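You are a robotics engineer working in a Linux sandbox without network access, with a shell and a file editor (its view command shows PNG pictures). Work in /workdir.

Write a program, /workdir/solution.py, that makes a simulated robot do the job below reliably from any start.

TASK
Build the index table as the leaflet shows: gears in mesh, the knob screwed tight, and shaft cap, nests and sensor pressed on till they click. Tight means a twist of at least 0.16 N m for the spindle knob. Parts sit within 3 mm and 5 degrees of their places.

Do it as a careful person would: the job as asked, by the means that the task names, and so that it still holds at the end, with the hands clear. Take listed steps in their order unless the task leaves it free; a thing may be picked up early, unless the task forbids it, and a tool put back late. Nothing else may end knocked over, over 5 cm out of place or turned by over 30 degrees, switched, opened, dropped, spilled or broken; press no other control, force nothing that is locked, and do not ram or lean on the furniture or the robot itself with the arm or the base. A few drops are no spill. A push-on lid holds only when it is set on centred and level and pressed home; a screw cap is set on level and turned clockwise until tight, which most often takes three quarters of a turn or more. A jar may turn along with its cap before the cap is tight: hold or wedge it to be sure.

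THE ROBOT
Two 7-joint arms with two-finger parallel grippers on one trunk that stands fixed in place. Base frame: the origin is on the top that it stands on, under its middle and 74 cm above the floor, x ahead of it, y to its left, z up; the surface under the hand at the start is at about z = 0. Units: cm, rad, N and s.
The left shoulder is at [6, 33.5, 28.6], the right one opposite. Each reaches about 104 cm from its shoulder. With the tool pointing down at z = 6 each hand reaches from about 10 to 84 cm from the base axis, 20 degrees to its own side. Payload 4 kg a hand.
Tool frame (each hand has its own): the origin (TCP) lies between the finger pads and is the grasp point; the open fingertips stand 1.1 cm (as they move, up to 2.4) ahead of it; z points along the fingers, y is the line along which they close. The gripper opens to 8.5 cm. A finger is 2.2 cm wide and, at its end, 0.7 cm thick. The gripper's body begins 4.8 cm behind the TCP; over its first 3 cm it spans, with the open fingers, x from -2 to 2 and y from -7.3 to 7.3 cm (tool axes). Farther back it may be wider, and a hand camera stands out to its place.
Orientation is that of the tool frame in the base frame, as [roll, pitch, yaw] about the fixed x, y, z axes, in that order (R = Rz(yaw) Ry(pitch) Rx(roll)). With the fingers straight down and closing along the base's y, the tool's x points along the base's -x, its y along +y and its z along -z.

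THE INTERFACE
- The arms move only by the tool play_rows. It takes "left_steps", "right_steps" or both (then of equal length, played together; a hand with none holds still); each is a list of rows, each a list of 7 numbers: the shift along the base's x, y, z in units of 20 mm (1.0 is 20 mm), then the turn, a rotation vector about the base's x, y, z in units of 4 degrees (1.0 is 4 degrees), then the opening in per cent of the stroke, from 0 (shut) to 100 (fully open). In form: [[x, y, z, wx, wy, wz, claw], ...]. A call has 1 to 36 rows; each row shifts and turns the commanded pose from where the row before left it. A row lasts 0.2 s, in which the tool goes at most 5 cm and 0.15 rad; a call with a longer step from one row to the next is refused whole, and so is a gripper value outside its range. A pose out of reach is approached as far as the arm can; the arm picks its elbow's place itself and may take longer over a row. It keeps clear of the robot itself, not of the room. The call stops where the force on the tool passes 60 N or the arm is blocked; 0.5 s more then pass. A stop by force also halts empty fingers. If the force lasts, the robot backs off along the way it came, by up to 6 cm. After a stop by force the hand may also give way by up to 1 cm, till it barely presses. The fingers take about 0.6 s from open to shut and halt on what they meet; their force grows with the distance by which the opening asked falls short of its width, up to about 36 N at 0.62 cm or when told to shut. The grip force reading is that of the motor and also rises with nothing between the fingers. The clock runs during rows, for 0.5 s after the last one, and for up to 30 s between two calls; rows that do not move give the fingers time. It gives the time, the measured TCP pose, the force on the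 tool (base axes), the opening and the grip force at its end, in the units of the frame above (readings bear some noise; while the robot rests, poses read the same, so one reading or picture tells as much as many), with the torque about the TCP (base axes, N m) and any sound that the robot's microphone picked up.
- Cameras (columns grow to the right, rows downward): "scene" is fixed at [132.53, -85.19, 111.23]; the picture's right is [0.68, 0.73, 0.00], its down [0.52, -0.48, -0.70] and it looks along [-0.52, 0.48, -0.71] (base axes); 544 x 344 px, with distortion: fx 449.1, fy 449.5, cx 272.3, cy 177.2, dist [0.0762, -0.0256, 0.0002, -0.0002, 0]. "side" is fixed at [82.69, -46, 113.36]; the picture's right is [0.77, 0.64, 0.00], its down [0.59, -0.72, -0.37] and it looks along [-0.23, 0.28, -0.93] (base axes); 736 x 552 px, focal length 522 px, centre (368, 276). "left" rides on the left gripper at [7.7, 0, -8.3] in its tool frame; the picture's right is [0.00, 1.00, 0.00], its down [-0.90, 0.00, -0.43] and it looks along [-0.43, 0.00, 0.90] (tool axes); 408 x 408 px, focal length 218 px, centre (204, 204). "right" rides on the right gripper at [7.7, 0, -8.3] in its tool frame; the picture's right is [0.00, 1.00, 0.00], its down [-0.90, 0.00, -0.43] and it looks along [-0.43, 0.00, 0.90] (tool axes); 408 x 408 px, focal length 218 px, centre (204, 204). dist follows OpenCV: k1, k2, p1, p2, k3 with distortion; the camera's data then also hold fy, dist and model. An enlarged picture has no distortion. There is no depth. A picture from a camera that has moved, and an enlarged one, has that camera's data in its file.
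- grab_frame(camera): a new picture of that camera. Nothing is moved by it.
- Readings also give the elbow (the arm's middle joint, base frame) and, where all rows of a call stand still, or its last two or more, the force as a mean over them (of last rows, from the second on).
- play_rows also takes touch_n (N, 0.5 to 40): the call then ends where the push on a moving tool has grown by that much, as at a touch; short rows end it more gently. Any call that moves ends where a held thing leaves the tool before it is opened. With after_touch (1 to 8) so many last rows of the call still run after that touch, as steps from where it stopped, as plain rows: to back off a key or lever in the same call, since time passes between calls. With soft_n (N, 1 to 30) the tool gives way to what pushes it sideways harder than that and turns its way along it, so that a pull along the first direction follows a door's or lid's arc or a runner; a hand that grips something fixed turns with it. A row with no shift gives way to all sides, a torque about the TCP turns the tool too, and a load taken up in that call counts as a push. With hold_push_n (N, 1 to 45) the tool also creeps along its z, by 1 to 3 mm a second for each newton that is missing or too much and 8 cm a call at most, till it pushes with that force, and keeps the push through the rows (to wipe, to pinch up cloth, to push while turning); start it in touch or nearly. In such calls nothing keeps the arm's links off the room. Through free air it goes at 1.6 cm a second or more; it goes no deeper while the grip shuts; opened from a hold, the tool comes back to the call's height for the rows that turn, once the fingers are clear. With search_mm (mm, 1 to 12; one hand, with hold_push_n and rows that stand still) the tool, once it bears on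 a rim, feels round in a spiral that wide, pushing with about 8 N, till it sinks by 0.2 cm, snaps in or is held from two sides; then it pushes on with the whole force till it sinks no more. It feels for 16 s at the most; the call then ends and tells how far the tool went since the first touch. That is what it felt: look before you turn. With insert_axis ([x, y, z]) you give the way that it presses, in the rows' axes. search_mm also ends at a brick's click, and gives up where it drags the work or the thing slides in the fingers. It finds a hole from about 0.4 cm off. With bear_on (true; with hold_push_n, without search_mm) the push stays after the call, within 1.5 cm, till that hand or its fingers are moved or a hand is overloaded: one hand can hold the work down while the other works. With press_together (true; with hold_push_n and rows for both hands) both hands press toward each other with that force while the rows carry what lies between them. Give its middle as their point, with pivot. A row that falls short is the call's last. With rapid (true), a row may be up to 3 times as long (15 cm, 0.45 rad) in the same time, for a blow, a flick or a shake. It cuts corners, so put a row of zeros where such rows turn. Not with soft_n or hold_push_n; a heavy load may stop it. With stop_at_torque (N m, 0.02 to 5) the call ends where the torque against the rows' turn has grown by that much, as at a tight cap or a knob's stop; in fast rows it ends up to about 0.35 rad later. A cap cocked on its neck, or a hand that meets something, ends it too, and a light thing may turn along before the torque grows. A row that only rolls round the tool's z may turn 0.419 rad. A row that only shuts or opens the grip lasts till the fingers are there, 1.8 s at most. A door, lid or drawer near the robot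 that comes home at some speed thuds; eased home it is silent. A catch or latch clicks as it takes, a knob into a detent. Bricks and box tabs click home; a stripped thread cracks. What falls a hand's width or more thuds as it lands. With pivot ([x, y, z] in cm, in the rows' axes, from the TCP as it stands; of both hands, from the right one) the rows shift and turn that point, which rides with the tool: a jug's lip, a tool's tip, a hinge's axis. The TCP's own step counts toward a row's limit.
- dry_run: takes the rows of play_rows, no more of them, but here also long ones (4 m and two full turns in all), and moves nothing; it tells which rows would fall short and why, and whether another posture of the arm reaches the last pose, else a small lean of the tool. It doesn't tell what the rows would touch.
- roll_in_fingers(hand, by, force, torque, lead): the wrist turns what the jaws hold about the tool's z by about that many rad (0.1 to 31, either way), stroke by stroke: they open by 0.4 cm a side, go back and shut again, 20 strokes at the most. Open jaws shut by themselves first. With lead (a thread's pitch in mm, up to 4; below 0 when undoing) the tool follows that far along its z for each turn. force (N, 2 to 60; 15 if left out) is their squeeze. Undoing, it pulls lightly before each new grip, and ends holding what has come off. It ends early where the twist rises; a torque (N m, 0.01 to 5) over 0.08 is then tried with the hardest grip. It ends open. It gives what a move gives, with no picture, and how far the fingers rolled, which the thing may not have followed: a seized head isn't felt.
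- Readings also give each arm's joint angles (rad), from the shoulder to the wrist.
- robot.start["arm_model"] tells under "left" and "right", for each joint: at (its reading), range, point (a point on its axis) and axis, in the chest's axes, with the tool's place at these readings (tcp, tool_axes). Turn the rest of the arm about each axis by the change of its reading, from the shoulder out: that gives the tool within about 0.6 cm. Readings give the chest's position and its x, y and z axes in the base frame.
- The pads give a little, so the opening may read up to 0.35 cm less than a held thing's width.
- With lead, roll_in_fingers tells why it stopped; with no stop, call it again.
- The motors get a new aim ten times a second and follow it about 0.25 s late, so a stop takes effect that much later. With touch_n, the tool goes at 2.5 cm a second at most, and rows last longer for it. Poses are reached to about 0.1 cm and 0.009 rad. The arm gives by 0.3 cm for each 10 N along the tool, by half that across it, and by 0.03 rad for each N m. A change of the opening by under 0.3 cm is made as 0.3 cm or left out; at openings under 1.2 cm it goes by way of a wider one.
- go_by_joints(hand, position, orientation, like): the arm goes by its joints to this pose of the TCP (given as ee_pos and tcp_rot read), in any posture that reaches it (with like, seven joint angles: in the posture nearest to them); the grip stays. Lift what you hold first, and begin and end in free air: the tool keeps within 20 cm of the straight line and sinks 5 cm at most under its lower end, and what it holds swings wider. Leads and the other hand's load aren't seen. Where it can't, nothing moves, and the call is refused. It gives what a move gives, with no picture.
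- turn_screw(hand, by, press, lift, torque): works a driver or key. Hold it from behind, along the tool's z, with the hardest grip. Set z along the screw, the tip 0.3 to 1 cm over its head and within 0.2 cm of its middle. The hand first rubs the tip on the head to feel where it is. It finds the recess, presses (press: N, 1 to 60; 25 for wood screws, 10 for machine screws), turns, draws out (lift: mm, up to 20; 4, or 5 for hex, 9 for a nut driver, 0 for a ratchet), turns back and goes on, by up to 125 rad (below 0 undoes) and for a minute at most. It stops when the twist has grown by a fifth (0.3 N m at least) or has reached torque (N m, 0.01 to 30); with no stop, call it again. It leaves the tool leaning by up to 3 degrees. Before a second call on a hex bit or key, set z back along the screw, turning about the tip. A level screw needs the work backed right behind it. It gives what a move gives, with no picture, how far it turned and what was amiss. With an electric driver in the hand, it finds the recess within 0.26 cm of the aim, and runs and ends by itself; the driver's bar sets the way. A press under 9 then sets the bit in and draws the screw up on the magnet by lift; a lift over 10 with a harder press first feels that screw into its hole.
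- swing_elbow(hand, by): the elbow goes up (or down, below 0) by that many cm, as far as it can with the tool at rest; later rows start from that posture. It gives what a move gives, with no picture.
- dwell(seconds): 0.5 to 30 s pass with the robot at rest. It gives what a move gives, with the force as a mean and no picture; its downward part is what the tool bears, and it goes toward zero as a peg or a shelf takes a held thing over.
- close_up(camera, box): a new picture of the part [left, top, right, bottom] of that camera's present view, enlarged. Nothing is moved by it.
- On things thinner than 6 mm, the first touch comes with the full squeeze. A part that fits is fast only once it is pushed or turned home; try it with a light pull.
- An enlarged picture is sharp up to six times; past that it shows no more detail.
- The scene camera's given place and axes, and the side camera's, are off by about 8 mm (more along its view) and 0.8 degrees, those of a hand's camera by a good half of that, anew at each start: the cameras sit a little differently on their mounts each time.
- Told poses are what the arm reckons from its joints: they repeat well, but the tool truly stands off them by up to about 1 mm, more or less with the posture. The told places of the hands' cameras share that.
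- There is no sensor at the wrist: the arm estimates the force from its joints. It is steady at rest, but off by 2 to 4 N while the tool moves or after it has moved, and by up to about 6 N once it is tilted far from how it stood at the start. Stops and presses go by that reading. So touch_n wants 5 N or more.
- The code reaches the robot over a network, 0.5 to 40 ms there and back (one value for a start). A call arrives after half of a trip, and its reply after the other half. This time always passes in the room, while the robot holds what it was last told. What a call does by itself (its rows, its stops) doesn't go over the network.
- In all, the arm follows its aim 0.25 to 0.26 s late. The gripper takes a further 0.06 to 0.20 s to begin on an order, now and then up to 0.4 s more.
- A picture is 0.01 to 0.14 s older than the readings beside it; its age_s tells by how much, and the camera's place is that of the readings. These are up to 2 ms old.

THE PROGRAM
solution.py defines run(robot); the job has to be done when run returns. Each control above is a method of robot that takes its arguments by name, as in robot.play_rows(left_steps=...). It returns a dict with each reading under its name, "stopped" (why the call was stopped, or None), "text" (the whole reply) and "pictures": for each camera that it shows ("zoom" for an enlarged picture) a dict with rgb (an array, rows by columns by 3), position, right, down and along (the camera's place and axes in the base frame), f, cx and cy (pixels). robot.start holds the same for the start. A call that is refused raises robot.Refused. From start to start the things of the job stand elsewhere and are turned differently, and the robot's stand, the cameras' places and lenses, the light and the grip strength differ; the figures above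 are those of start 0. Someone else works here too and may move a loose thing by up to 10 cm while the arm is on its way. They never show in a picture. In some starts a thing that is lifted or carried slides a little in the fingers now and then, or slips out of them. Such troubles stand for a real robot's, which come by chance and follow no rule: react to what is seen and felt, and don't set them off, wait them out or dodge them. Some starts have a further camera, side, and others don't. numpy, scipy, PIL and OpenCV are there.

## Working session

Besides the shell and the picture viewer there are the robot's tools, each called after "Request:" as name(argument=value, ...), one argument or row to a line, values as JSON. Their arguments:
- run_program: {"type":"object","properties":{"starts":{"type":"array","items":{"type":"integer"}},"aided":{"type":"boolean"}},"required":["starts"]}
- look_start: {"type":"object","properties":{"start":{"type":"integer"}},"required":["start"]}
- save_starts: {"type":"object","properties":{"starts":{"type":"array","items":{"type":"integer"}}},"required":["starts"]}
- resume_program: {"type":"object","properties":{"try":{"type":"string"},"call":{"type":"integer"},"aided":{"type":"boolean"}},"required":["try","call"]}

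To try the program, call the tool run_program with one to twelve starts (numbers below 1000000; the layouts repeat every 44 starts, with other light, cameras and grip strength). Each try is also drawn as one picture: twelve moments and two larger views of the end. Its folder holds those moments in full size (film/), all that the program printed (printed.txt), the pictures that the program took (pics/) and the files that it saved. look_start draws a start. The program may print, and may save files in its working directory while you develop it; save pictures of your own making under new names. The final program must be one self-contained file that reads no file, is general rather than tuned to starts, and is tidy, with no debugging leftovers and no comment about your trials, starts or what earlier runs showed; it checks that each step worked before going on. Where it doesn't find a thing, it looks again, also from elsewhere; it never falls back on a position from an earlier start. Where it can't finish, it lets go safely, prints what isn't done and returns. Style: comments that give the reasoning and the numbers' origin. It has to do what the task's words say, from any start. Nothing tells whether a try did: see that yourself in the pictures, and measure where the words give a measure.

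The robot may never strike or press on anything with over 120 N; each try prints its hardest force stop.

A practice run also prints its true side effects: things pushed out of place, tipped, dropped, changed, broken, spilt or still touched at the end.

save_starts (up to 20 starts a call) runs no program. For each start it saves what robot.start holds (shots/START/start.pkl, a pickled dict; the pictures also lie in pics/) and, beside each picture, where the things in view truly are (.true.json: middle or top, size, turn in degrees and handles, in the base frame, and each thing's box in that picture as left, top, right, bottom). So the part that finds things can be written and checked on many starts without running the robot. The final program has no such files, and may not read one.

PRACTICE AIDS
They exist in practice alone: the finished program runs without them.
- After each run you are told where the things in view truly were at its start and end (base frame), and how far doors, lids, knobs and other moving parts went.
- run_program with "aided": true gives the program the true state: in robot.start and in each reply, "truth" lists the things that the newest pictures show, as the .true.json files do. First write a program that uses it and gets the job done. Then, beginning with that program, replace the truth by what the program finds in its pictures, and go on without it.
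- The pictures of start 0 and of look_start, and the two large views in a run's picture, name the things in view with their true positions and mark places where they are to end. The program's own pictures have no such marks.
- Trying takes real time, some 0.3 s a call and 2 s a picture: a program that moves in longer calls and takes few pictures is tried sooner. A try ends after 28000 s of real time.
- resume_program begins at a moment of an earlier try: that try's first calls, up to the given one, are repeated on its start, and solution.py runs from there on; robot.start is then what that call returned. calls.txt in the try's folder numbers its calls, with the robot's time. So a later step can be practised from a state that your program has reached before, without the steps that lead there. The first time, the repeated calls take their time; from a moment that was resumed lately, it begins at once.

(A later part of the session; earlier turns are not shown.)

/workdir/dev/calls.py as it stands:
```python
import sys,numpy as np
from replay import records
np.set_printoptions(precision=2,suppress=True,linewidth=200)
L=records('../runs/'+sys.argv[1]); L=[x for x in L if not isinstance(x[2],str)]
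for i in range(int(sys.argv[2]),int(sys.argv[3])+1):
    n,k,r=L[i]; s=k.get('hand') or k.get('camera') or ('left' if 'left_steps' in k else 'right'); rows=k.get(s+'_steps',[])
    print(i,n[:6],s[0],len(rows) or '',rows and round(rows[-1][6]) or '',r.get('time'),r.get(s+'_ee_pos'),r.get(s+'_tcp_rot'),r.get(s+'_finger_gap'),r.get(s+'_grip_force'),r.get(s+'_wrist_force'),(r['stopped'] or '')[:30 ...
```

```bash
cd /workdir/dev; python calls.py 014_start26 255 268; grep -n -B8 -A3 "#264" ../runs/014_start26/dev.txt | cut -c1-330; grep -A12 "STEP spindle" ../runs/014_start26/dev.txt | head -14 | cut -c1-200;  grep -A22 "STEP bearing" ../runs/014_start8/dev.txt | head -24 | cut -c1-200; N=$(grep -B4 "back" ../runs/014_start3/dev.txt | grep -o "#[0-9]* t=[0-9.]* play_rows {'hold" | sed -n 2p | grep -o "^#[0-9]*" | tr -d '#'); python calls.py 014_start3 $((N-3)) $((N+3))
```

```text
255 go_by_ l   560.0 [45.96, -1.31, 24.39] [-2.44, -0.533, -1.915] 2.94 0.0 [2.0, 0.3, -2.7] 
256 go_by_ l   566.3 [40.56, -8.17, 11.79] [-3.141, 0.476, -1.573] 2.91 0.0 [1.1, -1.5, -1.1] 
257 grab_f l   None None None None None None 
258 close_ l   None None None None None None 
259 close_ l   None None None None None None 
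260 play_r l 18 34 571.1 [40.78, -8.16, 2.85] [3.14, 0.478, -1.545] 2.91 0.1 [-0.1, -0.1, 0.5] 
261 play_r l 1  572.2 [40.77, -8.14, 2.84] [3.14, 0.483, -1.544] 1.76 23.2 [1.1, -1.2, 0.5] 
262 play_r l 5  573.8 [40.77, -8.21, 11.84] [3.14, 0.483, -1.544] 1.76 23.1 [0.4, -0.1, -0.2] 
263 go_by_ l   579.9 [44.86, -8.24, 44.82] [-3.11, -1.119, -0.855] 1.76 23.2 [-15.3, -21.6, 4.3] 
264 go_by_ l   580.7 [28.72, -18.45, 45.57] [3.128, -1.106, -1.143] 1.76 23.3 [-57.2, -11.3, -4.7] stopped (left hand): the force
265 play_r l 2  581.7 [24.0, -23.51, 49.78] [2.789, -1.039, -1.017] 1.76 22.6 [-46.4, -34.2, 16.5] stopped in row 1 (left hand): 
266 go_by_ l   584.7 [50.21, -13.84, 27.63] [-2.615, -0.969, -1.548] 1.76 22.2 [1.4, -0.8, 0.8] 
267 go_by_ l   588.2 [34.62, -7.53, 11.26] [3.138, -1.088, -1.567] 1.76 23.0 [1.2, -2.6, 0.6] 
268 play_r l 14  591.5 [34.63, -7.54, 4.55] [3.14, -1.088, -1.569] 1.76 23.0 [-0.1, -1.4, -1.1] 
71-STEP shaft cap t 519.0
72-  blob #235 grey [ 0.86 31.02] w 3.5 -> None
73-  blob #238 grey [53.35 -6.41] w 2.4 -> None
74-  blob #239 blue [ 55.81 -18.43] w 2.1 -> ('shaft cap', array([ 55.78, -18.32]), np.float64(-0.0), 180)
75-   REFUSED go_by_joints it found no way there; nothing moved
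76-   #251 t=553.4 play_rows {'touch_n': 6} stopped in row 11 (left hand): the force on the tool changed by as much as was asked; the commanded pose now lies on the row's line, as far along as the tool got
77-STEP shaft cap t 555.9
78-  blob #258 grey [ 2.59 29.91] w 2.6 -> None
79:   #264 t=580.7 go_by_joints {'hand': 'left'} stops so far: 1, the hardest at 72 N | stopped (left hand): the force on the tool passed its limit at 72 N (the readings are from after the stop); the commanded pose is now the measured one
80-  TROUBLE the left arm was stopped on its way: stopped (left hand): the force on the tool passed its limit at 72 N (the readings are from after the stop); the commanded pose is now the measured one
81-STEP shaft cap t 580.7
82-   #265 t=581.7 play_rows {} stops so far: 2, the hardest at 72 N | stopped in row 1 (left hand): the force on the tool passed its limit at 68 N (the readings are from after the stop); the commanded pose is now the measured one
STEP spindle knob t 715.5
  blob #339 grey [ 7.76 28.72] w 1.6 -> None
   #340 t=719.9 go_by_joints {'hand': 'left'} stops so far: 2, the hardest at 72 N
  blob #341 grey [ 50.82 -28.32] w 1.4 -> None
   #342 t=722.6 go_by_joints {'hand': 'left'} stops so far: 2, the hardest at 72 N
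  blob #344 grey [ 50.54 -27.81] w 2.0 -> None
   #345 t=728.4 go_by_joints {'hand': 'left'} stops so far: 2, the hardest at 72 N
   #347 t=731.1 go_by_joints {'hand': 'left'} stops so far: 2, the hardest at 72 N
   #349 t=733.9 go_by_joints {'hand': 'left'} stops so far: 2, the hardest at 72 N
   #351 t=738.4 go_by_joints {'hand': 'left'} stops so far: 2, the hardest at 72 N
   #353 t=744.8 go_by_joints {'hand': 'left'} stops so far: 2, the hardest at 72 N
  blob #355 grey [ 49.99 -27.58] w 1.8 -> None
   #356 t=751.5 go_by_joints {'hand': 'left'} stops so far: 2, the hardest at 72 N
--
STEP bearing t 274.0
  blob #138 grey [ 58.94 -15.27] w 2.5 -> None
  blob #143 grey [54.51 43.11] w 2.4 -> None
  blob #143 grey [52.41 42.03] w 1.4 -> None
  blob #154 grey [ 58.22 -15.28] w 2.4 -> ('bearing', array([ 59.18, -15.61]), np.float64(179.7), 90)
  TROUBLE the bearing isn't where it was
STEP bearing t 323.7
  blob #161 grey [ 59.04 -15.38] w 2.6 -> None
  blob #163 grey [ 59.75 -15.68] w 1.3 -> None
  blob #168 grey [67.6  40.94] w 1.5 -> None
  blob #175 grey [60.12 40.72] w 2.0 -> ('bearing', array([58.83, 39.88]), np.float64(90.0), 90)
  blob #176 grey [55.22 40.65] w 1.8 -> ('bearing', array([57.39, 39.88]), np.float64(90.0), 90)
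  blob #176 grey [65.59 40.67] w 1.4 -> None
  blob #181 grey [ 51.88 -35.19] w 1.5 -> None
  TROUBLE the bearing isn't where it was
STEP bearing t 360.7
  blob #189 grey [ 7.57 29.05] w 3.6 -> None
  blob #190 grey [34.9  -3.35] w 2.1 -> None
  blob #191 grey [ 2.36 29.75] w 1.8 -> ('bearing', array([ 1.04, 30.52]), np.float64(37.7), 90)
  TROUBLE no arm can take the bearing
STEP bearing t 372.6
  TROUBLE no arm can take the bearing
STEP bearing t 372.6
  TROUBLE no arm can take the bearing
358 play_r l 3  893.3 [28.99, 16.9, 11.5] [-3.14, -0.002, -0.78] 4.0 42.8 [0.3, 1.5, 0.7] 
359 play_r l 7  895.1 [28.99, 16.8, 10.58] [-3.14, -0.002, -0.78] 4.0 42.9 [0.0, 0.6, 1.2] stopped in row 7 (left hand): 
360 play_r l 3  904.1 [29.23, 16.62, 10.21] [-3.121, 0.028, -0.772] 4.0 42.7 [-0.1, 0.6, 1.6] stopped in row 3 (left hand): 
361 play_r l 8  906.2 [29.26, 16.66, 10.05] [-3.117, 0.028, -0.77] 4.0 42.2 [-2.1, 3.8, 16.1] 
362 play_r l 3  907.3 [29.22, 16.74, 10.02] [-3.134, 0.0, -0.783] 4.0 42.8 [1.4, 2.1, 9.6] 
363 play_r l 1 60 909.0 [29.21, 16.76, 10.07] [-3.132, -0.002, -0.783] 5.08 0.0 [0.2, 1.4, -1.4] 
364 play_r l 5 60 910.6 [28.93, 16.85, 17.96] [3.133, -0.002, -0.784] 5.08 0.0 [-1.4, 1.2, -0.1] 
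```

```bash
cd /workdir && ls && ls src dev runs && wc -l src/* && cat dev/build.sh && cat dev/wrap.py
```

```text
dev
pics
runs
shots
solution.py
src
start0
dev:
a.png
acc.py
b.png
build.sh
c1.py
c2.py
cal.pkl
cal.py
cal2.py
calls.py
core.py
draw
draw_011_start44
draw_011_start52
draw_011_start65
draw_011_start83
e.py
ed.py
f0.txt
f1.txt
fake.py
g1.py
g2.py
g3.py
g4.py
geo.py
h1.py
h2.py
h3.py
hold_010_start3.pkl
hold_011_start44.pkl
hold_011_start52.pkl
hold_011_start56.pkl
hold_011_start57.pkl
hold_011_start61.pkl
hold_011_start64.pkl
hold_011_start65.pkl
hold_011_start69.pkl
hold_011_start83.pkl
hold_011_start84.pkl
hold_data.py
kin0.py
lib0.py
map.py
p
pic.py
pl.py
plates.pkl
replay.py
sheet.png
sheet.py
show.sh
sum.py
t1.py
t2.py
t3.py
t4.py
tile.py
tr.py
tr2.py
truth.py
vw.py
w4.py
w5.py
w6.py
why.py
why2.py
why3.py
wrap.py
x005.pkl
x006.pkl
x1.py
x2.py
x3.py
x4.py
x4m.py
x5.py

runs:
004_start0
005_start0
006_start4
007_start0
007_start1
007_start2
008_start0
008_start1
008_start2
008_start3
008_start5
008_start6
008_start7
008_start8
009_start0
009_start2
009_start33
009_start40
010_start26
010_start3
010_start4
011_start44
011_start52
011_start56
011_start57
011_start61
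011_start64
011_start65
011_start69
011_start83
011_start84
012_start84
013_start84
014_start1
014_start26
014_start3
014_start8

src:
10_head.py
20_vision.py
30_body.py
40_arm.py
50_look.py
60_job.py
  325 src/10_head.py
  310 src/20_vision.py
  115 src/30_body.py
  327 src/40_arm.py
  157 src/50_look.py
  436 src/60_job.py
 1670 total
#!/bin/bash
# usage: build.sh [extra files appended]
cd /workdir; cat src/[0-9]*.py "$@" > solution.py; cat src/[0-9]*.py > dev/core.py


# ======== dev wrapper
import time, pickle, os, resource, sys
np.set_printoptions(precision=2, suppress=True, linewidth=200)
_n = [0]
_REPLAY = os.environ.get('REPLAY')
_log = sys.stdout if _REPLAY else open('dev.txt', 'w')
def log(*a): print(*a, file=_log, flush=True)
class Rec:
    def __init__(s, robot):
        s.r = robot; s.start = robot.start; s.Refused = robot.Refused
        s.f = None if _REPLAY else open('log.pkl', 'wb'); s.dump('start', {}, robot.start)
    def dump(s, name, k, r):
        if not s.f: return
        if isinstance(r, dict):
            r = dict(r); r['pictures'] = {c: {**p, 'rgb': cv2.imencode('.png', np.asarray(p['rgb']))[1]} for c, p in (r.get('pictures') or {}).items()}
        pickle.dump((name, k, r), s.f); s.f.flush()
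    def __getattr__(s, name):
        def f(**k):
            try: r = getattr(s.r, name)(**k)
            except s.Refused as e:
                s.dump(name, k, str(e)); log('   REFUSED', name, e); raise
            _n[0] += 1; s.dump(name, k, r)
            extra = [l for l in r['text'].split('\n') if not l.startswith(('time', 'left_', 'right_', 'chest', 'left joints', 'right joints', 'truth'))] if name not in ('close_up', 'grab_frame') else []
            if extra: log('   #%d t=%.1f %s' % (_n[0], r['time'], name), {a: b for a, b in k.items() if 'steps' not in a and a not in ('like', 'position', 'orientation')}, ' | '.join(extra)[:400])
            return r
        return f
_support = View.support
_k = [0]
def _draw(self, wire, pose):
    out = _support(self, wire, pose)
    if os.environ.get('DRAW'):
        wire = self.place(wire, pose)
        im = cv2.resize((255 * (self.rgb[:, :, ::-1] / 255.) ** .7).astype(np.uint8), None, fx=1.0, fy=1.0)
        for u in self.pixel(wire[self.shown(wire), 0]):
            cv2.circle(im, (int(u[0] * 16), int(u[1] * 16)), 12, (255, 0, 255), -1, cv2.LINE_AA, 4)
        cv2.putText(im, '%.2f' % out, (3, 400), 0, 0.5, (0, 255, 255), 1)
        _k[0] += 1; cv2.imwrite('%s/f%03d_%03d.png' % (os.environ['DRAW'], _n[0], _k[0]), im)
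    return out
View.support = _draw
_identify = identify
def identify(arm, view, colour, pixel, width):
    p = _identify(arm, view, colour, pixel, width)
    log('  blob #%d' % _n[0], colour, view.ground(pixel, 1.0)[:2], 'w %.1f' % width, '->', p and (p.kind.name, p.pose.at[:2], round(np.degrees(p.pose.yaw), 1), round(np.degrees(p.tilt))))
    return p
_check = Job.check_hold
def _check_hold(self, arm):
    h = arm.held.pose
    try: _check(self, arm)
    finally: f = arm.held.pose; log('   hold #%d' % _n[0], arm.side, f.at - h.at, Rotation.from_matrix(f.axes @ h.axes.T).as_rotvec() * 57.3, 'gap', arm.gap)
Job.check_hold = _check_hold
def report(t): log('  TROUBLE', t)
_run = run
def run(robot):
    t = time.time()
    try: _run(Rec(robot))
    except Exception:
        import traceback; log(traceback.format_exc()); raise
    finally: print('real %.0f cpu %.0f rss %d' % (time.time() - t, time.process_time(), resource.getrusage(0).ru_maxrss / 1024))
```

```bash
cd /workdir && cat src/10_head.py src/20_vision.py
```

```text
"""Builds the index table in the leaflet's order: bearing, large gear, small gear, shaft cap,
index disc, collar, spindle knob, four nests, position sensor.

The bolted base plate and the leaflet are found in the first pictures. Each hand camera is then
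calibrated on the plate, because its told place is some 5 mm off and the parts fit with 0.4 mm
of play. Parts are found and measured by fitting their known edges to enlarged pictures. A part
is set on with the fingers straight down; one that no arm can take so is first moved, with the
fingers leaning, to a free spot. Lengths are in cm, angles in rad, forces in N.
"""
import re
from dataclasses import dataclass, field
from functools import lru_cache, partial
from itertools import product

import cv2
import numpy as np
from scipy.optimize import least_squares
from scipy.sparse.csgraph import dijkstra
from scipy.spatial.transform import Rotation

UP = np.array([0.0, 0.0, 1.0])


class Trouble(Exception):
    """A step did not work out."""


class Refusal(Trouble):
    """The robot would not make a move."""


class Missing(Trouble):
    """A part is nowhere to be seen."""


class Cramped(Trouble):
    """No hand gets to a place with the room that it is to keep."""


def report(trouble):
    print(f"Note: {trouble}.")


# ---------------------------------------------------------------- geometry

def spin(axis, angle):
    """Rotation matrices about a unit axis, for one angle or an array of them."""
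    x, y, z = axis
    cross = np.array([[0.0, -z, y], [z, 0.0, -x], [-y, x, 0.0]])
    angle = np.asarray(angle, float)[..., None, None]
    return np.eye(3) + np.sin(angle) * cross + (1 - np.cos(angle)) * (cross @ cross)


def wrap(angle, period=2 * np.pi):
    return (angle + period / 2) % period - period / 2


def norm(vectors):
    return np.linalg.norm(vectors, axis=-1)


def grid(*axes):
    return np.stack(np.meshgrid(*axes, indexing="ij"), -1).reshape(-1, len(axes))


def span(half, step):
    return np.arange(-round(half / step), round(half / step) + 1) * step


@dataclass
class Pose:
    at: np.ndarray
    axes: np.ndarray = field(default_factory=lambda: np.eye(3))

    @staticmethod
    def flat(x, y, z=0.0, yaw=0.0):
        return Pose(np.array([x, y, z], float), spin(UP, yaw))

    def __call__(self, points):
        return np.asarray(points, float) @ self.axes.T + self.at

    def __mul__(self, other):
        return Pose(self(other.at), self.axes @ other.axes)

    def inverse(self):
        return Pose(-self.at @ self.axes, self.axes.T)

    def moved(self, shift, turn=(0, 0, 0)):
        """Shifted, and turned about its own origin, both in the outer frame's axes."""
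        return Pose(self.at + shift, Rotation.from_rotvec(turn).as_matrix() @ self.axes)

    def spun(self, angles):
        return [self * Pose.flat(0, 0, 0, angle) for angle in angles]

    @property
    def yaw(self):
        """Of a thing on its side, the heading of its own z."""
        if abs(self.axes[2, 2]) < 0.7:
            return np.arctan2(self.axes[1, 2], self.axes[0, 2])
        return np.arctan2(-self.axes[0, 1], self.axes[1, 1])

    @property
    def tilt(self):
        return np.arccos(np.clip(self.axes[2, 2], -1, 1))


def fingers_down(heading, lean=0.0):
    """Tool axes with the hand camera looking toward the heading. A lean above 0 swings the
    fingertips that way and the camera down; the fingers always close along a level line."""
    return spin(UP, heading) @ spin((0, 1, 0), -np.asarray(lean)) @ np.diag([-1.0, 1.0, -1.0])


def box(low, high):
    """A convex solid as rows of (outward normal, offset)."""
    return np.c_[np.vstack([np.eye(3), -np.eye(3)]), np.r_[high, -np.array(low, float)]]


def placed_solid(solid, pose):
    normals = solid[:, :3] @ pose.axes.T
    return np.c_[normals, solid[:, 3] + normals @ pose.at]


# ---------------------------------------------------------------- what the things look like
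# A wire is a set of samples on a thing's sharp edges: for each its point, its tangent and the
# direction from which it can be seen. All sizes were measured in calibrated close-ups.

def ring(radius, z, centre=(0, 0), outward=0.0, upward=1.0):
    angle = np.linspace(0, 2 * np.pi, int(np.clip(24 * radius, 16, 72)), endpoint=False)
    out = np.c_[np.cos(angle), np.sin(angle), 0 * angle]
    return np.stack([radius * out + [*centre, z], np.cross(UP, out), outward * out + upward * UP], 1)


def line(start, end, count, facing=UP):
    start, along = np.array(start, float), np.subtract(end, start)
    points = start + along * ((np.arange(count) + 1) / (count + 1))[:, None]
    return np.stack(np.broadcast_arrays(points, along / norm(along), np.array(facing, float)), 1)


def outline(corners, z, count):
    return np.vstack([line((*a, z), (*b, z), count) for a, b in zip(corners, np.roll(corners, -1, 0))])


def square(half, z):
    return outline(half * np.array([(1, 1), (-1, 1), (-1, -1), (1, -1)]), z, 8)


def flanks(radius, low, high, eye):
    """The outline of a cylinder round the z axis as seen from the eye."""
    middle, half = np.arctan2(eye[1], eye[0]), np.arccos(min(radius / norm(eye[:2]), 1))
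    feet = [spin(UP, middle + side * half)[:, 0] * radius for side in (1, -1)]
    return np.vstack([line(foot + low * UP, foot + high * UP, 10, eye * (1, 1, 0)) for foot in feet])


def placed_wire(wire, pose):
    moved = wire @ pose.axes.T
    moved[:, 0] += pose.at
    return moved


def teeth(count, flank, z, first, samples):
    """Both flanks of each tooth; flank lists (radius, half width) from the root to the tip."""
    tooth = np.vstack([line((r0, side * w0, z), (r1, side * w1, z), samples)
                       for side in (1, -1) for (r0, w0), (r1, w1) in zip(flank, flank[1:])])
    return np.vstack([tooth @ spin(UP, first + 2 * np.pi * k / count).T for k in range(count)])


LARGE_TEETH, SMALL_TEETH = 44, 14
PEGS = np.array([(5.3, 0.0), (0.0, 5.3), (-5.3, 0.0), (0.0, -5.3)])
SHAFT = (7.3, 0.0)      # in the plate's frame: origin under the spindle, x toward the short shaft
STUD = (-7.5, -6.0)
PLATE_TOP, SPINDLE_TOP, SHAFT_TOP, STUD_TOP = 3.0, 11.6, 6.05, 4.52
PLATE_CORNERS = np.array([(-9.25, -7.73), (12.23, -7.73), (12.23, 7.73), (-9.25, 7.73)])
BENCH_LOW, BENCH_HIGH = np.array([-61.5, -33.5]), np.array([68.5, 46.5])
PLATE_MARKS = np.vstack([
    *(ring(0.34, 3.04, screw) for screw in [(-8.3, 6.8), (11.3, 6.8), (11.3, -6.8)]),
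    ring(1.18, 3.76, SHAFT, -1, 0), ring(1.18, PLATE_TOP, SHAFT, 1, 0),
    ring(0.3, SHAFT_TOP, SHAFT), ring(0.5, STUD_TOP, STUD), ring(0.3, SPINDLE_TOP)])
PLATE_WIRE = np.vstack([outline(PLATE_CORNERS, PLATE_TOP, 20), PLATE_MARKS])
SPINDLE_WIRE = np.vstack([ring(0.3, SPINDLE_TOP), ring(0.595, 10.39, outward=1, upward=0.2)])
PLATE_SOLIDS = [box((-9.5, -8, -1), (12.5, 8, PLATE_TOP)), box((-11.7, -3.3, -1), (14.7, 3.3, 0.6)),
                box((5.4, 7, -1), (9.2, 14, 3.6))]      # body, feet, motor
PLATE_POSTS = [(0, 0, 0.6, SPINDLE_TOP), (*SHAFT, 0.4, SHAFT_TOP), (*SHAFT, 1.2, 3.8),
               (*STUD, 0.6, STUD_TOP), (*STUD, 1.2, 3.5)]       # x, y, radius, top
WALLS = [np.array([[1, 0, 0, BENCH_LOW[0] - 2]]), np.array([[0, -1, 0, -BENCH_HIGH[1] - 2]])]

# The leaflet is a board 42 wide that leans back by 19.3 over a height of 26.5.
LEAFLET_CORNERS = np.array([(-21, -9.65, 0), (21, -9.65, 0), (21, 9.0, 26.5), (-21, 9.0, 26.5)])
LEAFLET_FRONT = np.array([0, -26.5, 18.65]) / np.hypot(26.5, 18.65)
LEAFLET_SOLID = np.vstack([box((-21, -9.65, -1), (21, 9.65, 26.5)),
                           [*LEAFLET_FRONT, LEAFLET_FRONT @ LEAFLET_CORNERS[0]]])
LEAFLET_WIRE = np.vstack([line(a, b, 30, LEAFLET_FRONT)
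                          for a, b in zip(LEAFLET_CORNERS, np.roll(LEAFLET_CORNERS, -1, 0))])

# Colours as the (lowest, highest) log ratios red : green and blue : green, counted from the
# bench top's own; that takes out each camera's brightness and colour cast.
COLOURS = {"grey": ((0.14, -0.06), (0.40, 0.32)), "yellow": ((0.15, -2.5), (0.65, -0.13)),
           "red": ((0.55, -0.6), (3.0, 0.4)), "blue": ((-2.5, 0.36), (0.08, 1.3)),
           "teal": ((-2.5, 0.03), (-0.08, 0.30)), "bench": ((-0.1, -0.1), (0.1, 0.08)),
           "room": ((-0.9, -2.5), (0.12, -0.25))}


SURE = 0.6      # the share of a wire on edges from which a fit is believed
ON_SIDE, UPSIDE_DOWN = np.pi / 2, np.pi


@dataclass(frozen=True, eq=False)
class Kind:
    name: str
    colour: str
    wire: np.ndarray
    body: tuple             # stacked cylinders as (radius, top), from the foot up
    width: float            # where the fingers take it
    floor: float            # the fingertips stay above this height
    period: float = 0.0     # turn after which it looks the same; 0 for a round part
    count: int = 1
    under: np.ndarray = None    # the edges of its foot, if it is narrow enough to fall over

    @property
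    def radius(self):
        return self.body[0][0]

    @property
    def height(self):
        return self.body[-1][1]

    @property
    def reach(self):
        return np.hypot(self.radius, self.height / 2)

    def all_round(self, eye):
        """Its wire from any side."""
        return np.vstack([self.wire, self.under, flanks(self.width / 2, 0.2, self.height - 0.2, eye)])

    def resting(self, spot, yaw=0.0, tilt=0.0):
        """Its pose with the middle over a spot: upright, on its side or upside down."""
        axes = spin(UP, yaw) @ spin((0, 1, 0), tilt)
        lift = self.radius if tilt == ON_SIDE else self.height / 2
        return Pose(spot + lift * UP - self.height / 2 * axes[:, 2], axes)


def peg_wire(eye):
    """A peg of the disc, in the frame of the nest that goes on it."""
    return np.vstack([ring(0.3, 0.73), flanks(0.39, 0.1, 0.6, eye)])


def underside(radius, bore):
    return np.vstack([ring(radius, 0.0, outward=1, upward=-1), ring(bore, 0.0, upward=-1)])


BEARING = Kind("bearing", "grey", np.vstack([ring(r, 1.0) for r in (1.8, 1.44, 0.945, 0.72)]),
               ((1.8, 1.0),), 3.6, 0.0, under=underside(1.8, 0.72))
LARGE_GEAR = Kind("large gear", "grey", np.vstack([
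    teeth(LARGE_TEETH, [(5.2, 0.25), (5.5, 0.17), (5.75, 0.08)], 0.9, np.pi / LARGE_TEETH, 1),
    ring(1.7, 3.1, outward=0.6), square(1.0, 5.1), ring(0.65, 5.1)]),
    ((5.75, 0.9), (1.7, 3.1), (1.42, 5.1)), 3.4, 1.1, np.pi / 2)
SMALL_GEAR = Kind("small gear", "yellow", np.vstack([
    teeth(SMALL_TEETH, [(1.45, 0.176), (1.75, 0.17), (2.01, 0.065)], 1.4, 0.0, 2), ring(0.44, 1.4)]),
    ((2.0, 1.4),), 4.0, 0.0, 2 * np.pi / SMALL_TEETH, under=underside(1.9, 0.44))
CAP = Kind("shaft cap", "blue", np.vstack([
    ring(0.75, 1.4), ring(0.9, 1.25, outward=1), ring(0.9, 0.0, outward=1, upward=-0.1)]),
    ((0.9, 1.4),), 1.8, 0.0, under=underside(0.9, 0.44))
DISC = Kind("index disc", "red", np.vstack([
    ring(7.5, 0.78), ring(2.06, 2.3), square(1.046, 2.3), *(ring(0.3, 1.53, peg) for peg in PEGS)]),
    ((7.5, 0.8), (2.06, 2.3)), 4.1, 0.8, np.pi / 2)
COLLAR = Kind("collar", "yellow", np.vstack([ring(1.6, 1.05), ring(0.72, 1.05), ring(0.64, 0.97, outward=-1)]),
              ((1.6, 1.05),), 3.2, 0.0, under=underside(1.6, 0.72))
KNOB = Kind("spindle knob", "grey", np.vstack([ring(1.4, 1.9), ring(1.59, 1.7, outward=1)]),
            ((1.6, 1.9),), 3.2, 0.0, under=underside(1.3, 0.5))
NEST = Kind("nest", "grey", np.vstack([ring(2.0, 1.8), ring(1.68, 1.8), ring(0.43, 0.72, outward=-1)]),
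            ((2.0, 1.8),), 4.0, 0.0, count=4, under=underside(2.0, 0.43))
SENSOR = Kind("position sensor", "teal", np.vstack([
    ring(0.75, 4.6), ring(0.9, 4.45, outward=1), ring(0.9, 3.35, outward=1, upward=-0.1),
    ring(1.0, 1.0, outward=1, upward=0), ring(1.0, 0.0, outward=1, upward=-0.1)]),
    ((1.0, 4.6),), 1.8, 2.0, under=underside(1.0, 0.6))
KINDS = [BEARING, LARGE_GEAR, SMALL_GEAR, CAP, DISC, COLLAR, KNOB, NEST, SENSOR]


@dataclass(eq=False)
class Part:
    kind: Kind
    pose: Pose

    @property
    def middle(self):
        return self.pose(self.kind.height / 2 * UP)

    @property
    def tilt(self):
        """0, ON_SIDE or UPSIDE_DOWN, whichever is nearest."""
        return ON_SIDE * round(self.pose.tilt / ON_SIDE)

    @property
    def spot(self):
        """The point under its middle of what it rests on."""
        return self.middle - (self.kind.radius if self.tilt == ON_SIDE else self.kind.height / 2) * UP

    def face(self):
        """Points on its upper side that have the colour of its kind."""
        radius, top = self.kind.body[0]
        if self.tilt == ON_SIDE:
            return self.pose(line(0.75 * top * UP, 0.95 * top * UP, 8)[:, 0]) + 0.8 * radius * UP
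        return self.pose(ring(0.65 * radius, 0.0 if self.tilt else top)[:, 0])

    def posts(self):
        """Upright cylinders (x, y, radius, top) that enclose it."""
        if self.tilt:
            return [(*self.middle[:2], self.kind.reach, 2 * self.middle[2] - self.spot[2])]
        return [(*self.pose.at[:2], radius, self.pose.at[2] + top) for radius, top in self.kind.body]

    def balls(self):
        """Balls (x, y, z, radius) that enclose it; a wide part gets rings of small ones."""
        radius = self.kind.radius
        if radius < 3:
            return np.array([[*self.middle, self.kind.reach]])
        rims = np.vstack([ring(radius - 1, 0.5)[::4, 0], ring(radius - 3.2, 0.5)[::8, 0]])
        return np.vstack([np.c_[self.pose(rims), np.full(len(rims), 1.4)], [*self.middle, 3.0]])


@dataclass(eq=False)
class Seat:
    """Where a part belongs, in the plate's frame, and the top of the post that it goes on."""
    kind: Kind
    pose: Pose
    post_top: float

# ---------------------------------------------------------------- pictures

FIXED = 1e-4    # the spread of a parameter that is known
DARK = 14       # under this grey level the grain drowns most edges


class View:
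    """A picture with its camera. mount corrects the camera's told place: a shift and a rotation
    vector in the camera's own axes. balls and solids are what may stand in the line of sight."""

    def __init__(self, picture, mount=np.zeros(6), balls=np.zeros((0, 4)), solids=(), bench_tint=None):
        self.rgb, self.balls, self.solids = np.asarray(picture["rgb"]), balls, list(solids)
        u, _, vt = np.linalg.svd(np.array([picture["right"], picture["down"], picture["along"]]).T)
        self.told = Pose(np.array(picture["position"], float), u @ vt)
        self.focal = np.array([picture["f"], picture.get("fy", picture["f"])])
        self.centre = np.array([picture["cx"], picture["cy"]]) - 0.5     # pixel centres are whole numbers
        self.radial = picture.get("dist", (0.0, 0.0))[:2]
        self.size = np.array(self.rgb.shape[1::-1])
        self.smooth = cv2.GaussianBlur(self.rgb.astype(np.float32), (0, 0), 0.9)
        self.mount(mount)
        # The offset of 6 grey levels keeps the grain of dark pixels from passing for colour.
        logs = np.log(cv2.GaussianBlur(self.smooth, (0, 0), 0.6) + 6)
        tint = logs[..., ::2] - logs[..., 1:2]
        if bench_tint is None:
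            # The bench top is the picture's main pale green: (-0.25, -0.16), give or take 0.15 of cast.
< truncated lines 351-371 >
...return (plane * self._bulge(plane) if any(self.radial) else plane) * self.focal + self.centre

    def ray(self, pixels):
        plane = bent = (pixels - self.centre) / self.focal
        for _ in range(4 * any(self.radial)):
            plane = bent / self._bulge(plane)
        rays = np.concatenate([plane, np.ones_like(plane[..., :1])], -1) @ self.pose.axes.T
        return rays / norm(rays)[..., None]

    def ground(self, pixels, z):
        rays = self.ray(pixels)
        return self.pose.at + rays * (z - self.pose.at[2]) / np.minimum(rays[..., 2:], -1e-3)

    def scale(self, point):
        """Pixels to the cm at a point."""
        return self.focal[0] / max((point - self.pose.at) @ self.pose.axes[:, 2], 1.0)

    def inside(self, pixels, border=0):
        return ((pixels >= border) & (pixels <= self.size - 1 - border)).all(-1)

    def sees(self, points):
        return self.inside(self.pixel(points), 3) & in_sight(self.pose.at, points, self.balls, self.solids)

    def coloured(self, colour):
        low, high = COLOURS[colour]
        return ((self.tint > low) & (self.tint < high)).all(-1)

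    def sample(self, image, points):
        """The image's values at the points' pixels, 0 outside the picture."""
        pixels = np.clip(self.pixel(points), -1, self.size).round().astype(int) + 1
        return np.pad(image, 1)[pixels[..., 1], pixels[..., 0]]

    def open_pixels(self, z, balls=None, solids=None):
        """The pixels whose sight reaches down to the height z; worked out on a coarser raster."""
        columns, rows = (np.linspace(1, n - 2, n // 3) for n in self.size)
        points = self.ground(grid(rows, columns)[:, ::-1], z)
        free = in_sight(self.pose.at, points, self.balls if balls is None else balls, solids or self.solids)
        free = free.reshape(len(rows), -1)
        return cv2.resize(free.astype(np.uint8), tuple(map(int, self.size))) > 0

    def place(self, wire, pose):
        """A wire at a pose. One with flanks is given as a function of the eye's place."""
        return placed_wire(wire(pose.inverse()(self.pose.at)) if callable(wire) else wire, pose)

    def shown(self, wire):
        """Which samples of a placed wire face this camera, unhidden."""
        return ((wire[:, 2] * (self.pose.at - wire[:, 0])).sum(1) > 0) & self.sees(wire[:, 0])

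    def across(self, wire):
        """The samples' pixels, and the picture's unit vectors along and across their edges."""
        pixels = self.pixel(wire[:, 0])
        along = self.pixel(wire[:, 0] + 0.01 * wire[:, 1]) - pixels
        along /= norm(along)[:, None] + 1e-9
        return pixels, along, along[:, ::-1] * (1, -1)

    def edges(self, wire, reach):
        """For each sample the nearby edge across it, within reach pixels: its pixel, its normal
        and whether there is one. Colour edges count as much as those of brightness."""
        pixels, along, normal = self.across(wire)
        steps = span(reach + 1, 0.5)
        profile = 0
        for side in (-1.5, 0, 1.5):
            spots = (pixels + side * along)[:, None] + steps[:, None] * normal[:, None]
            spots = np.clip(spots, -9, 9999).astype(np.float32)
            profile = profile + cv2.remap(self.smooth, spots[..., 0], spots[..., 1], cv2.INTER_CUBIC) / 3
        slope = norm(profile[:, 2:] - profile[:, :-2])
        middle, steps = slope[:, 1:-1], steps[2:-2]
        peaks = (middle >= slope[:, 2:]) & (middle > slope[:, :-2]) & (middle > 2.5)    # above the grain
        worth = peaks * np.sqrt(middle) * np.exp(-0.7 * (steps / reach) ** 2)
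        best, each = worth.argmax(1), np.arange(len(wire))
        before, peak, after = (slope[each, best + k] for k in range(3))
        offset = steps[best] + 0.25 * (before - after) / np.minimum(before - 2 * peak + after, -1e-6)
        found = (worth.max(1) > 0) & self.inside(pixels, reach + 2)
        return pixels + np.where(found, offset, 0)[:, None] * normal, normal, found

    def support(self, wire, pose):
        """The share of a wire's visible samples that lie on an edge: grain alone gives about 0.2,
        a true fit over 0.7. Where both sides of a sample are black, a missing edge tells little."""
        wire = self.place(wire, pose)
        wire = wire[self.shown(wire)]
        if len(wire) < 8:
            return 0.0
        pixels, normal, found = self.edges(wire, 4)
        hits = found & (norm(pixels - self.pixel(wire[:, 0])) < 1.0)
        sides = (self.pixel(wire[:, 0]) + np.multiply.outer((-4, 4), normal)).astype(np.float32)
        lit = cv2.remap(self.smooth, sides[..., 0], sides[..., 1], cv2.INTER_LINEAR).max((0, 2)) > DARK
        return hits.sum() / np.where(hits | lit, 1, 0.3).sum()

    def search(self, wire, guesses, half, step, axes=np.eye(3)[:2]):
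        """The best pose on rasters round the guesses, shifted along two axes: the one whose
        samples meet the most contrast across their edges and not along them."""
        sigma = max(0.6 * step * self.scale(guesses[0].at), 0.6)
        blurred = cv2.GaussianBlur(self.smooth, (0, 0), sigma)
        gx, gy = (cv2.Sobel(blurred, -1, *order) * np.hypot(sigma, 1) / 8 for order in ((1, 0), (0, 1)))
        # Doubled angles make an edge's two polarities alike; 3 grey levels is a faint edge.
        power = (gx ** 2 + gy ** 2).sum(-1)
        weight = 1 / (power + 3 * np.sqrt(power) + 1)
        cos2, sin2 = (gx ** 2 - gy ** 2).sum(-1) * weight, (2 * gx * gy).sum(-1) * weight
        field_ = np.pad(cos2 + 1j * sin2, 1)
        shifts = grid(*(span(each, step) for each in np.broadcast_to(half, 2))) @ axes
        best = (-np.inf, guesses[0])
        for guess in guesses:
            placed = self.place(wire, guess)
            placed = placed[self.shown(placed)]
            if len(placed) < 8:
                continue
            normal = self.across(placed)[2] @ (1, -1j)
            pixels = np.clip(self.pixel(placed[:, 0] + shifts[:, None]), -1, self.size).round().astype(int) + 1
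            score = (field_[pixels[..., 1], pixels[..., 0]] * normal ** 2).real.mean(1)
            if score.max() > best[0]:
                best = (score.max(), guess.moved(shifts[score.argmax()]))
        return best[1]

    def refine(self, wire, pose, spread, frame=np.eye(3)):
        """A pose fitted to the edges. spread is how far it may be off: a shift, then a turn, in
        the frame's axes. A robust loss drops samples that caught a shadow or a glint."""
        spread, values = np.array(spread, float), np.zeros(6)

        def moved(trial):
            return pose.moved(frame @ trial[:3], frame @ trial[3:])

        for reach in (5, 3, 2):
            placed = self.place(wire, moved(values))
            pixels, normal, found = self.edges(placed, reach)
            use = found & self.shown(placed)
            points = moved(values).inverse()(placed[use, 0])

            def misfit(trial):
                errors = ((self.pixel(moved(trial)(points)) - pixels[use]) * normal[use]).sum(1) * 4 / reach
                return np.r_[np.sign(errors) * np.sqrt(np.log1p(errors ** 2)), trial / spread]

            values = least_squares(misfit, values, x_scale=spread, max_nfev=12).x
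        return moved(values)


def in_sight(eye, points, balls, solids):
    """Whether the lines from the eye to the points miss all balls (x, y, z, radius) and solids."""
    rays = points - eye
    length = norm(rays)
    rays = (rays / length[:, None]).astype(np.float32)
    centres = (balls[:, :3] - eye).astype(np.float32)
    outside = (centres ** 2).sum(1) - balls[:, 3] ** 2
    ahead = rays @ centres[outside > 0].T
    free = ~((ahead > np.sqrt(outside[outside > 0])) & (ahead < length[:, None] + balls[outside > 0, 3])).any(1)
    for solid in solids:
        rate = rays @ solid[:, :3].T
        meets = (solid[:, 3] - solid[:, :3] @ eye) / np.where(np.abs(rate) < 1e-9, 1e-9, rate)
        enters, leaves = np.where(rate < 0, meets, 0).max(1), np.where(rate >= 0, meets, np.inf).min(1)
        free &= ~((enters < leaves) & (enters < length - 0.3))
    return free


def match_upright(view, kind, guess, half):
    """An upright part's pose on the level of the guess and within half of it."""
    pose, turns = guess, (0.0,)
    if kind is SMALL_GEAR:
        turns = np.arange(6) * kind.period / 6
    if kind is LARGE_GEAR:      # its teeth first, then the tooth that the square points at
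        pitch = 2 * np.pi / LARGE_TEETH
        pose = view.search(np.vstack([ring(5.4, 0.9), kind.wire[-56:]]), [pose], half, 0.25)
        pose = view.search(kind.wire, pose.spun(np.arange(6) * pitch / 6), min(half, 0.7), 0.1)
        pose = view.search(square(1.0, 5.1), pose.spun(np.arange(LARGE_TEETH // 4) * pitch), 0.2, 0.1)
        half, turns = 0.2, span(pitch / 6, pitch / 6)
    if kind is DISC:            # its rim first, then the turn of the pegs and the square
        pose = view.search(ring(7.5, 0.78), [pose], half, 0.2)
        half, turns = 0.3, np.arange(60) * kind.period / 60
    pose = view.search(kind.wire, pose.spun(turns), half, 0.1)
    return view.refine(kind.wire, pose, (0.3, 0.3, FIXED, FIXED, FIXED, 0.1 if kind.period else FIXED))


def match_fallen(view, kind, guess, half):
    """The pose of a part on its side or upside down like the guess, within half of it and half a radian."""
    spot, tilt = Part(kind, guess).spot, Part(kind, guess).tilt
    for half, step, turn in ((half, 0.15, 0.5), (0.2, 0.05, 0.1)):
        yaws = guess.yaw + span(turn * (tilt == ON_SIDE), turn / 4)
        guess = view.search(kind.all_round, [kind.resting(spot, yaw, tilt) for yaw in yaws], half, step)
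        spot = Part(kind, guess).spot
    return view.refine(kind.all_round, guess, (0.1, 0.1, FIXED, FIXED, FIXED, 0.05 if tilt == ON_SIDE else FIXED))


def match_part(view, guess, half):
    """A part like the guess as the picture shows it, and how well it fits: 0 if its colour is wrong."""
    kind = guess.kind
    part = Part(kind, (match_fallen if guess.tilt else match_upright)(view, kind, guess.pose, half))
    coloured = view.sample(view.coloured(kind.colour), part.face()).mean() > 0.4
    return part, coloured * view.support(kind.all_round if guess.tilt else kind.wire, part.pose)


def match_held(view, tool, held):
    """A held part's pose in the tool's frame, and how well it fits. Between the pads it can slide
    by about 1, tip, and roll a little. A slide along the line of sight only changes its size in
    the picture, so several distances are tried; the nearer a fit is to the known hold, the likelier."""
    kind, expected, sideways = held.kind, tool * held.pose, tool.axes[:, 1]
    sight = tool(held.middle) - view.pose.at
    plane = np.array([sight, np.cross(sight, sideways)]) / norm(sight)

    def search(pose, half, step, tip):
        tipped = [pose.moved(0 * UP, angle * sideways) for angle in span(tip, min(2 * step / kind.reach, tip / 2))]
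        rolls = span(0.3 / kind.reach * bool(kind.period), step / kind.reach)
        return view.search(kind.wire, [each for guess in tipped for each in guess.spun(rolls)], half, step, plane)

    coarse = max(0.025 * kind.reach, 0.07)
    starts = [search(expected.moved(farther * plane[0]), (0, 1.2), coarse, 0.35) for farther in span(1.2, 0.4)]
    spread = (0.2, 0.05, 0.1, 0.005, 0.05, 0.1 if kind.period else FIXED)
    fits = [view.refine(kind.wire, search(start, (0.15, 0.15), 0.4 * coarse, 0.04), spread, tool.axes)
            for start in [expected] + starts]
    pose = max(fits, key=lambda pose: view.support(kind.wire, pose) - 0.15 * np.tanh(3 * norm(pose.at - expected.at)))
    return tool.inverse() * pose, view.support(kind.wire, pose)


def match_plate(view, guess):
    """The plate's pose in a hand camera's picture. The camera may be 1 nearer or farther than
    told, and a wire of the wrong size catches on the chamfers, so several distances are tried."""
    rough, fits = view.search(PLATE_WIRE, guess.spun(span(0.09, 0.015)), 3.5, 0.35), []
    for farther in span(1.0, 0.5):
        pose = view.search(PLATE_WIRE, rough.moved(farther * view.pose.axes[:, 2]).spun(span(0.03, 0.006)), 0.8, 0.1)
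        fits.append(view.refine(PLATE_WIRE, pose, (0.5, 0.5, 0.5, 0.02, 0.02, 0.03)))
    return max(fits, key=partial(view.support, PLATE_WIRE))


def find_plate(views):
    """The plate's pose, to about 2 cm, from wide pictures: a grey rectangle with bench top round
    it, bolted at a known place on a bench of known outline, which also tells front from back."""
    cells = span(160, 1.0)
    bench_evidence = plate_evidence = 0
    for view in views:
        floor = np.c_[grid(cells, cells), np.zeros(len(cells) ** 2)]
        bench, clear = view.coloured("bench").astype(np.float32), view.open_pixels(0)
        bench_evidence = bench_evidence + view.sample(clear * (bench - view.coloured("room")), floor)
        plate_evidence = plate_evidence + view.sample(clear * (view.coloured("grey") - bench), floor + PLATE_TOP * UP)
    maps = [np.clip(e, -1.5, 1.5).reshape(len(cells), -1).astype(np.float32)
            for e in (bench_evidence, plate_evidence)]
    offsets = grid(span(90, 1.0), span(90, 1.0))
    best = (-np.inf, None)
    for yaw in np.radians(np.arange(0, 360, 2.0)):
        local, score = offsets @ spin(UP, yaw)[:2, :2], 0
        for evidence, low, high, band in ((maps[0], BENCH_LOW, BENCH_HIGH, 6), (maps[1], *PLATE_CORNERS[::2], 4)):
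            depth = np.minimum(local - low, high - local).min(1)
            pattern = (np.sign(depth) * (np.abs(depth) < band)).reshape(181, 181).astype(np.float32)
            score = score + cv2.matchTemplate(evidence, pattern / np.abs(pattern).sum(), cv2.TM_CCORR)
        if score.max() > best[0]:
            x, y = np.unravel_index(score.argmax(), score.shape)
            best = (score.max(), Pose.flat(cells[x + 90], cells[y + 90], 0, yaw))
    return best[1], best[0]


def find_leaflet(views, plate):
    """The leaflet's pose, on the half of the bench behind the plate: a board without any green,
    with the green of the bench or the wall all round its edge."""
    centre = LEAFLET_CORNERS.mean(0)
    edge = LEAFLET_WIRE[::3, 0]
    outward = np.cross(LEAFLET_WIRE[::3, 1], LEAFLET_FRONT)
    points = np.vstack([edge - 1.2 * outward, (edge + centre) / 2, edge + 1.2 * outward])
    signs = np.repeat([1, 0.5, -1], len(edge))
    paper = [view.open_pixels(0) * np.where(view.coloured("bench") | view.coloured("room"), -1, 1) for view in views]
    shifts = np.c_[grid(span(45, 1.0), np.arange(15, 42, 1.0)), np.zeros(91 * 27)]
    best = (-np.inf, None)
    for yaw in span(0.6, 0.04):
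        spots = plate(points @ spin(UP, yaw).T + shifts[:, None])
        score = sum(view.sample(image, spots) @ signs for view, image in zip(views, paper)) / np.abs(signs).sum()
        if score.max() > best[0]:
            best = (score.max(), plate * Pose.flat(*shifts[score.argmax()], yaw))
    return best[1], best[0]
```

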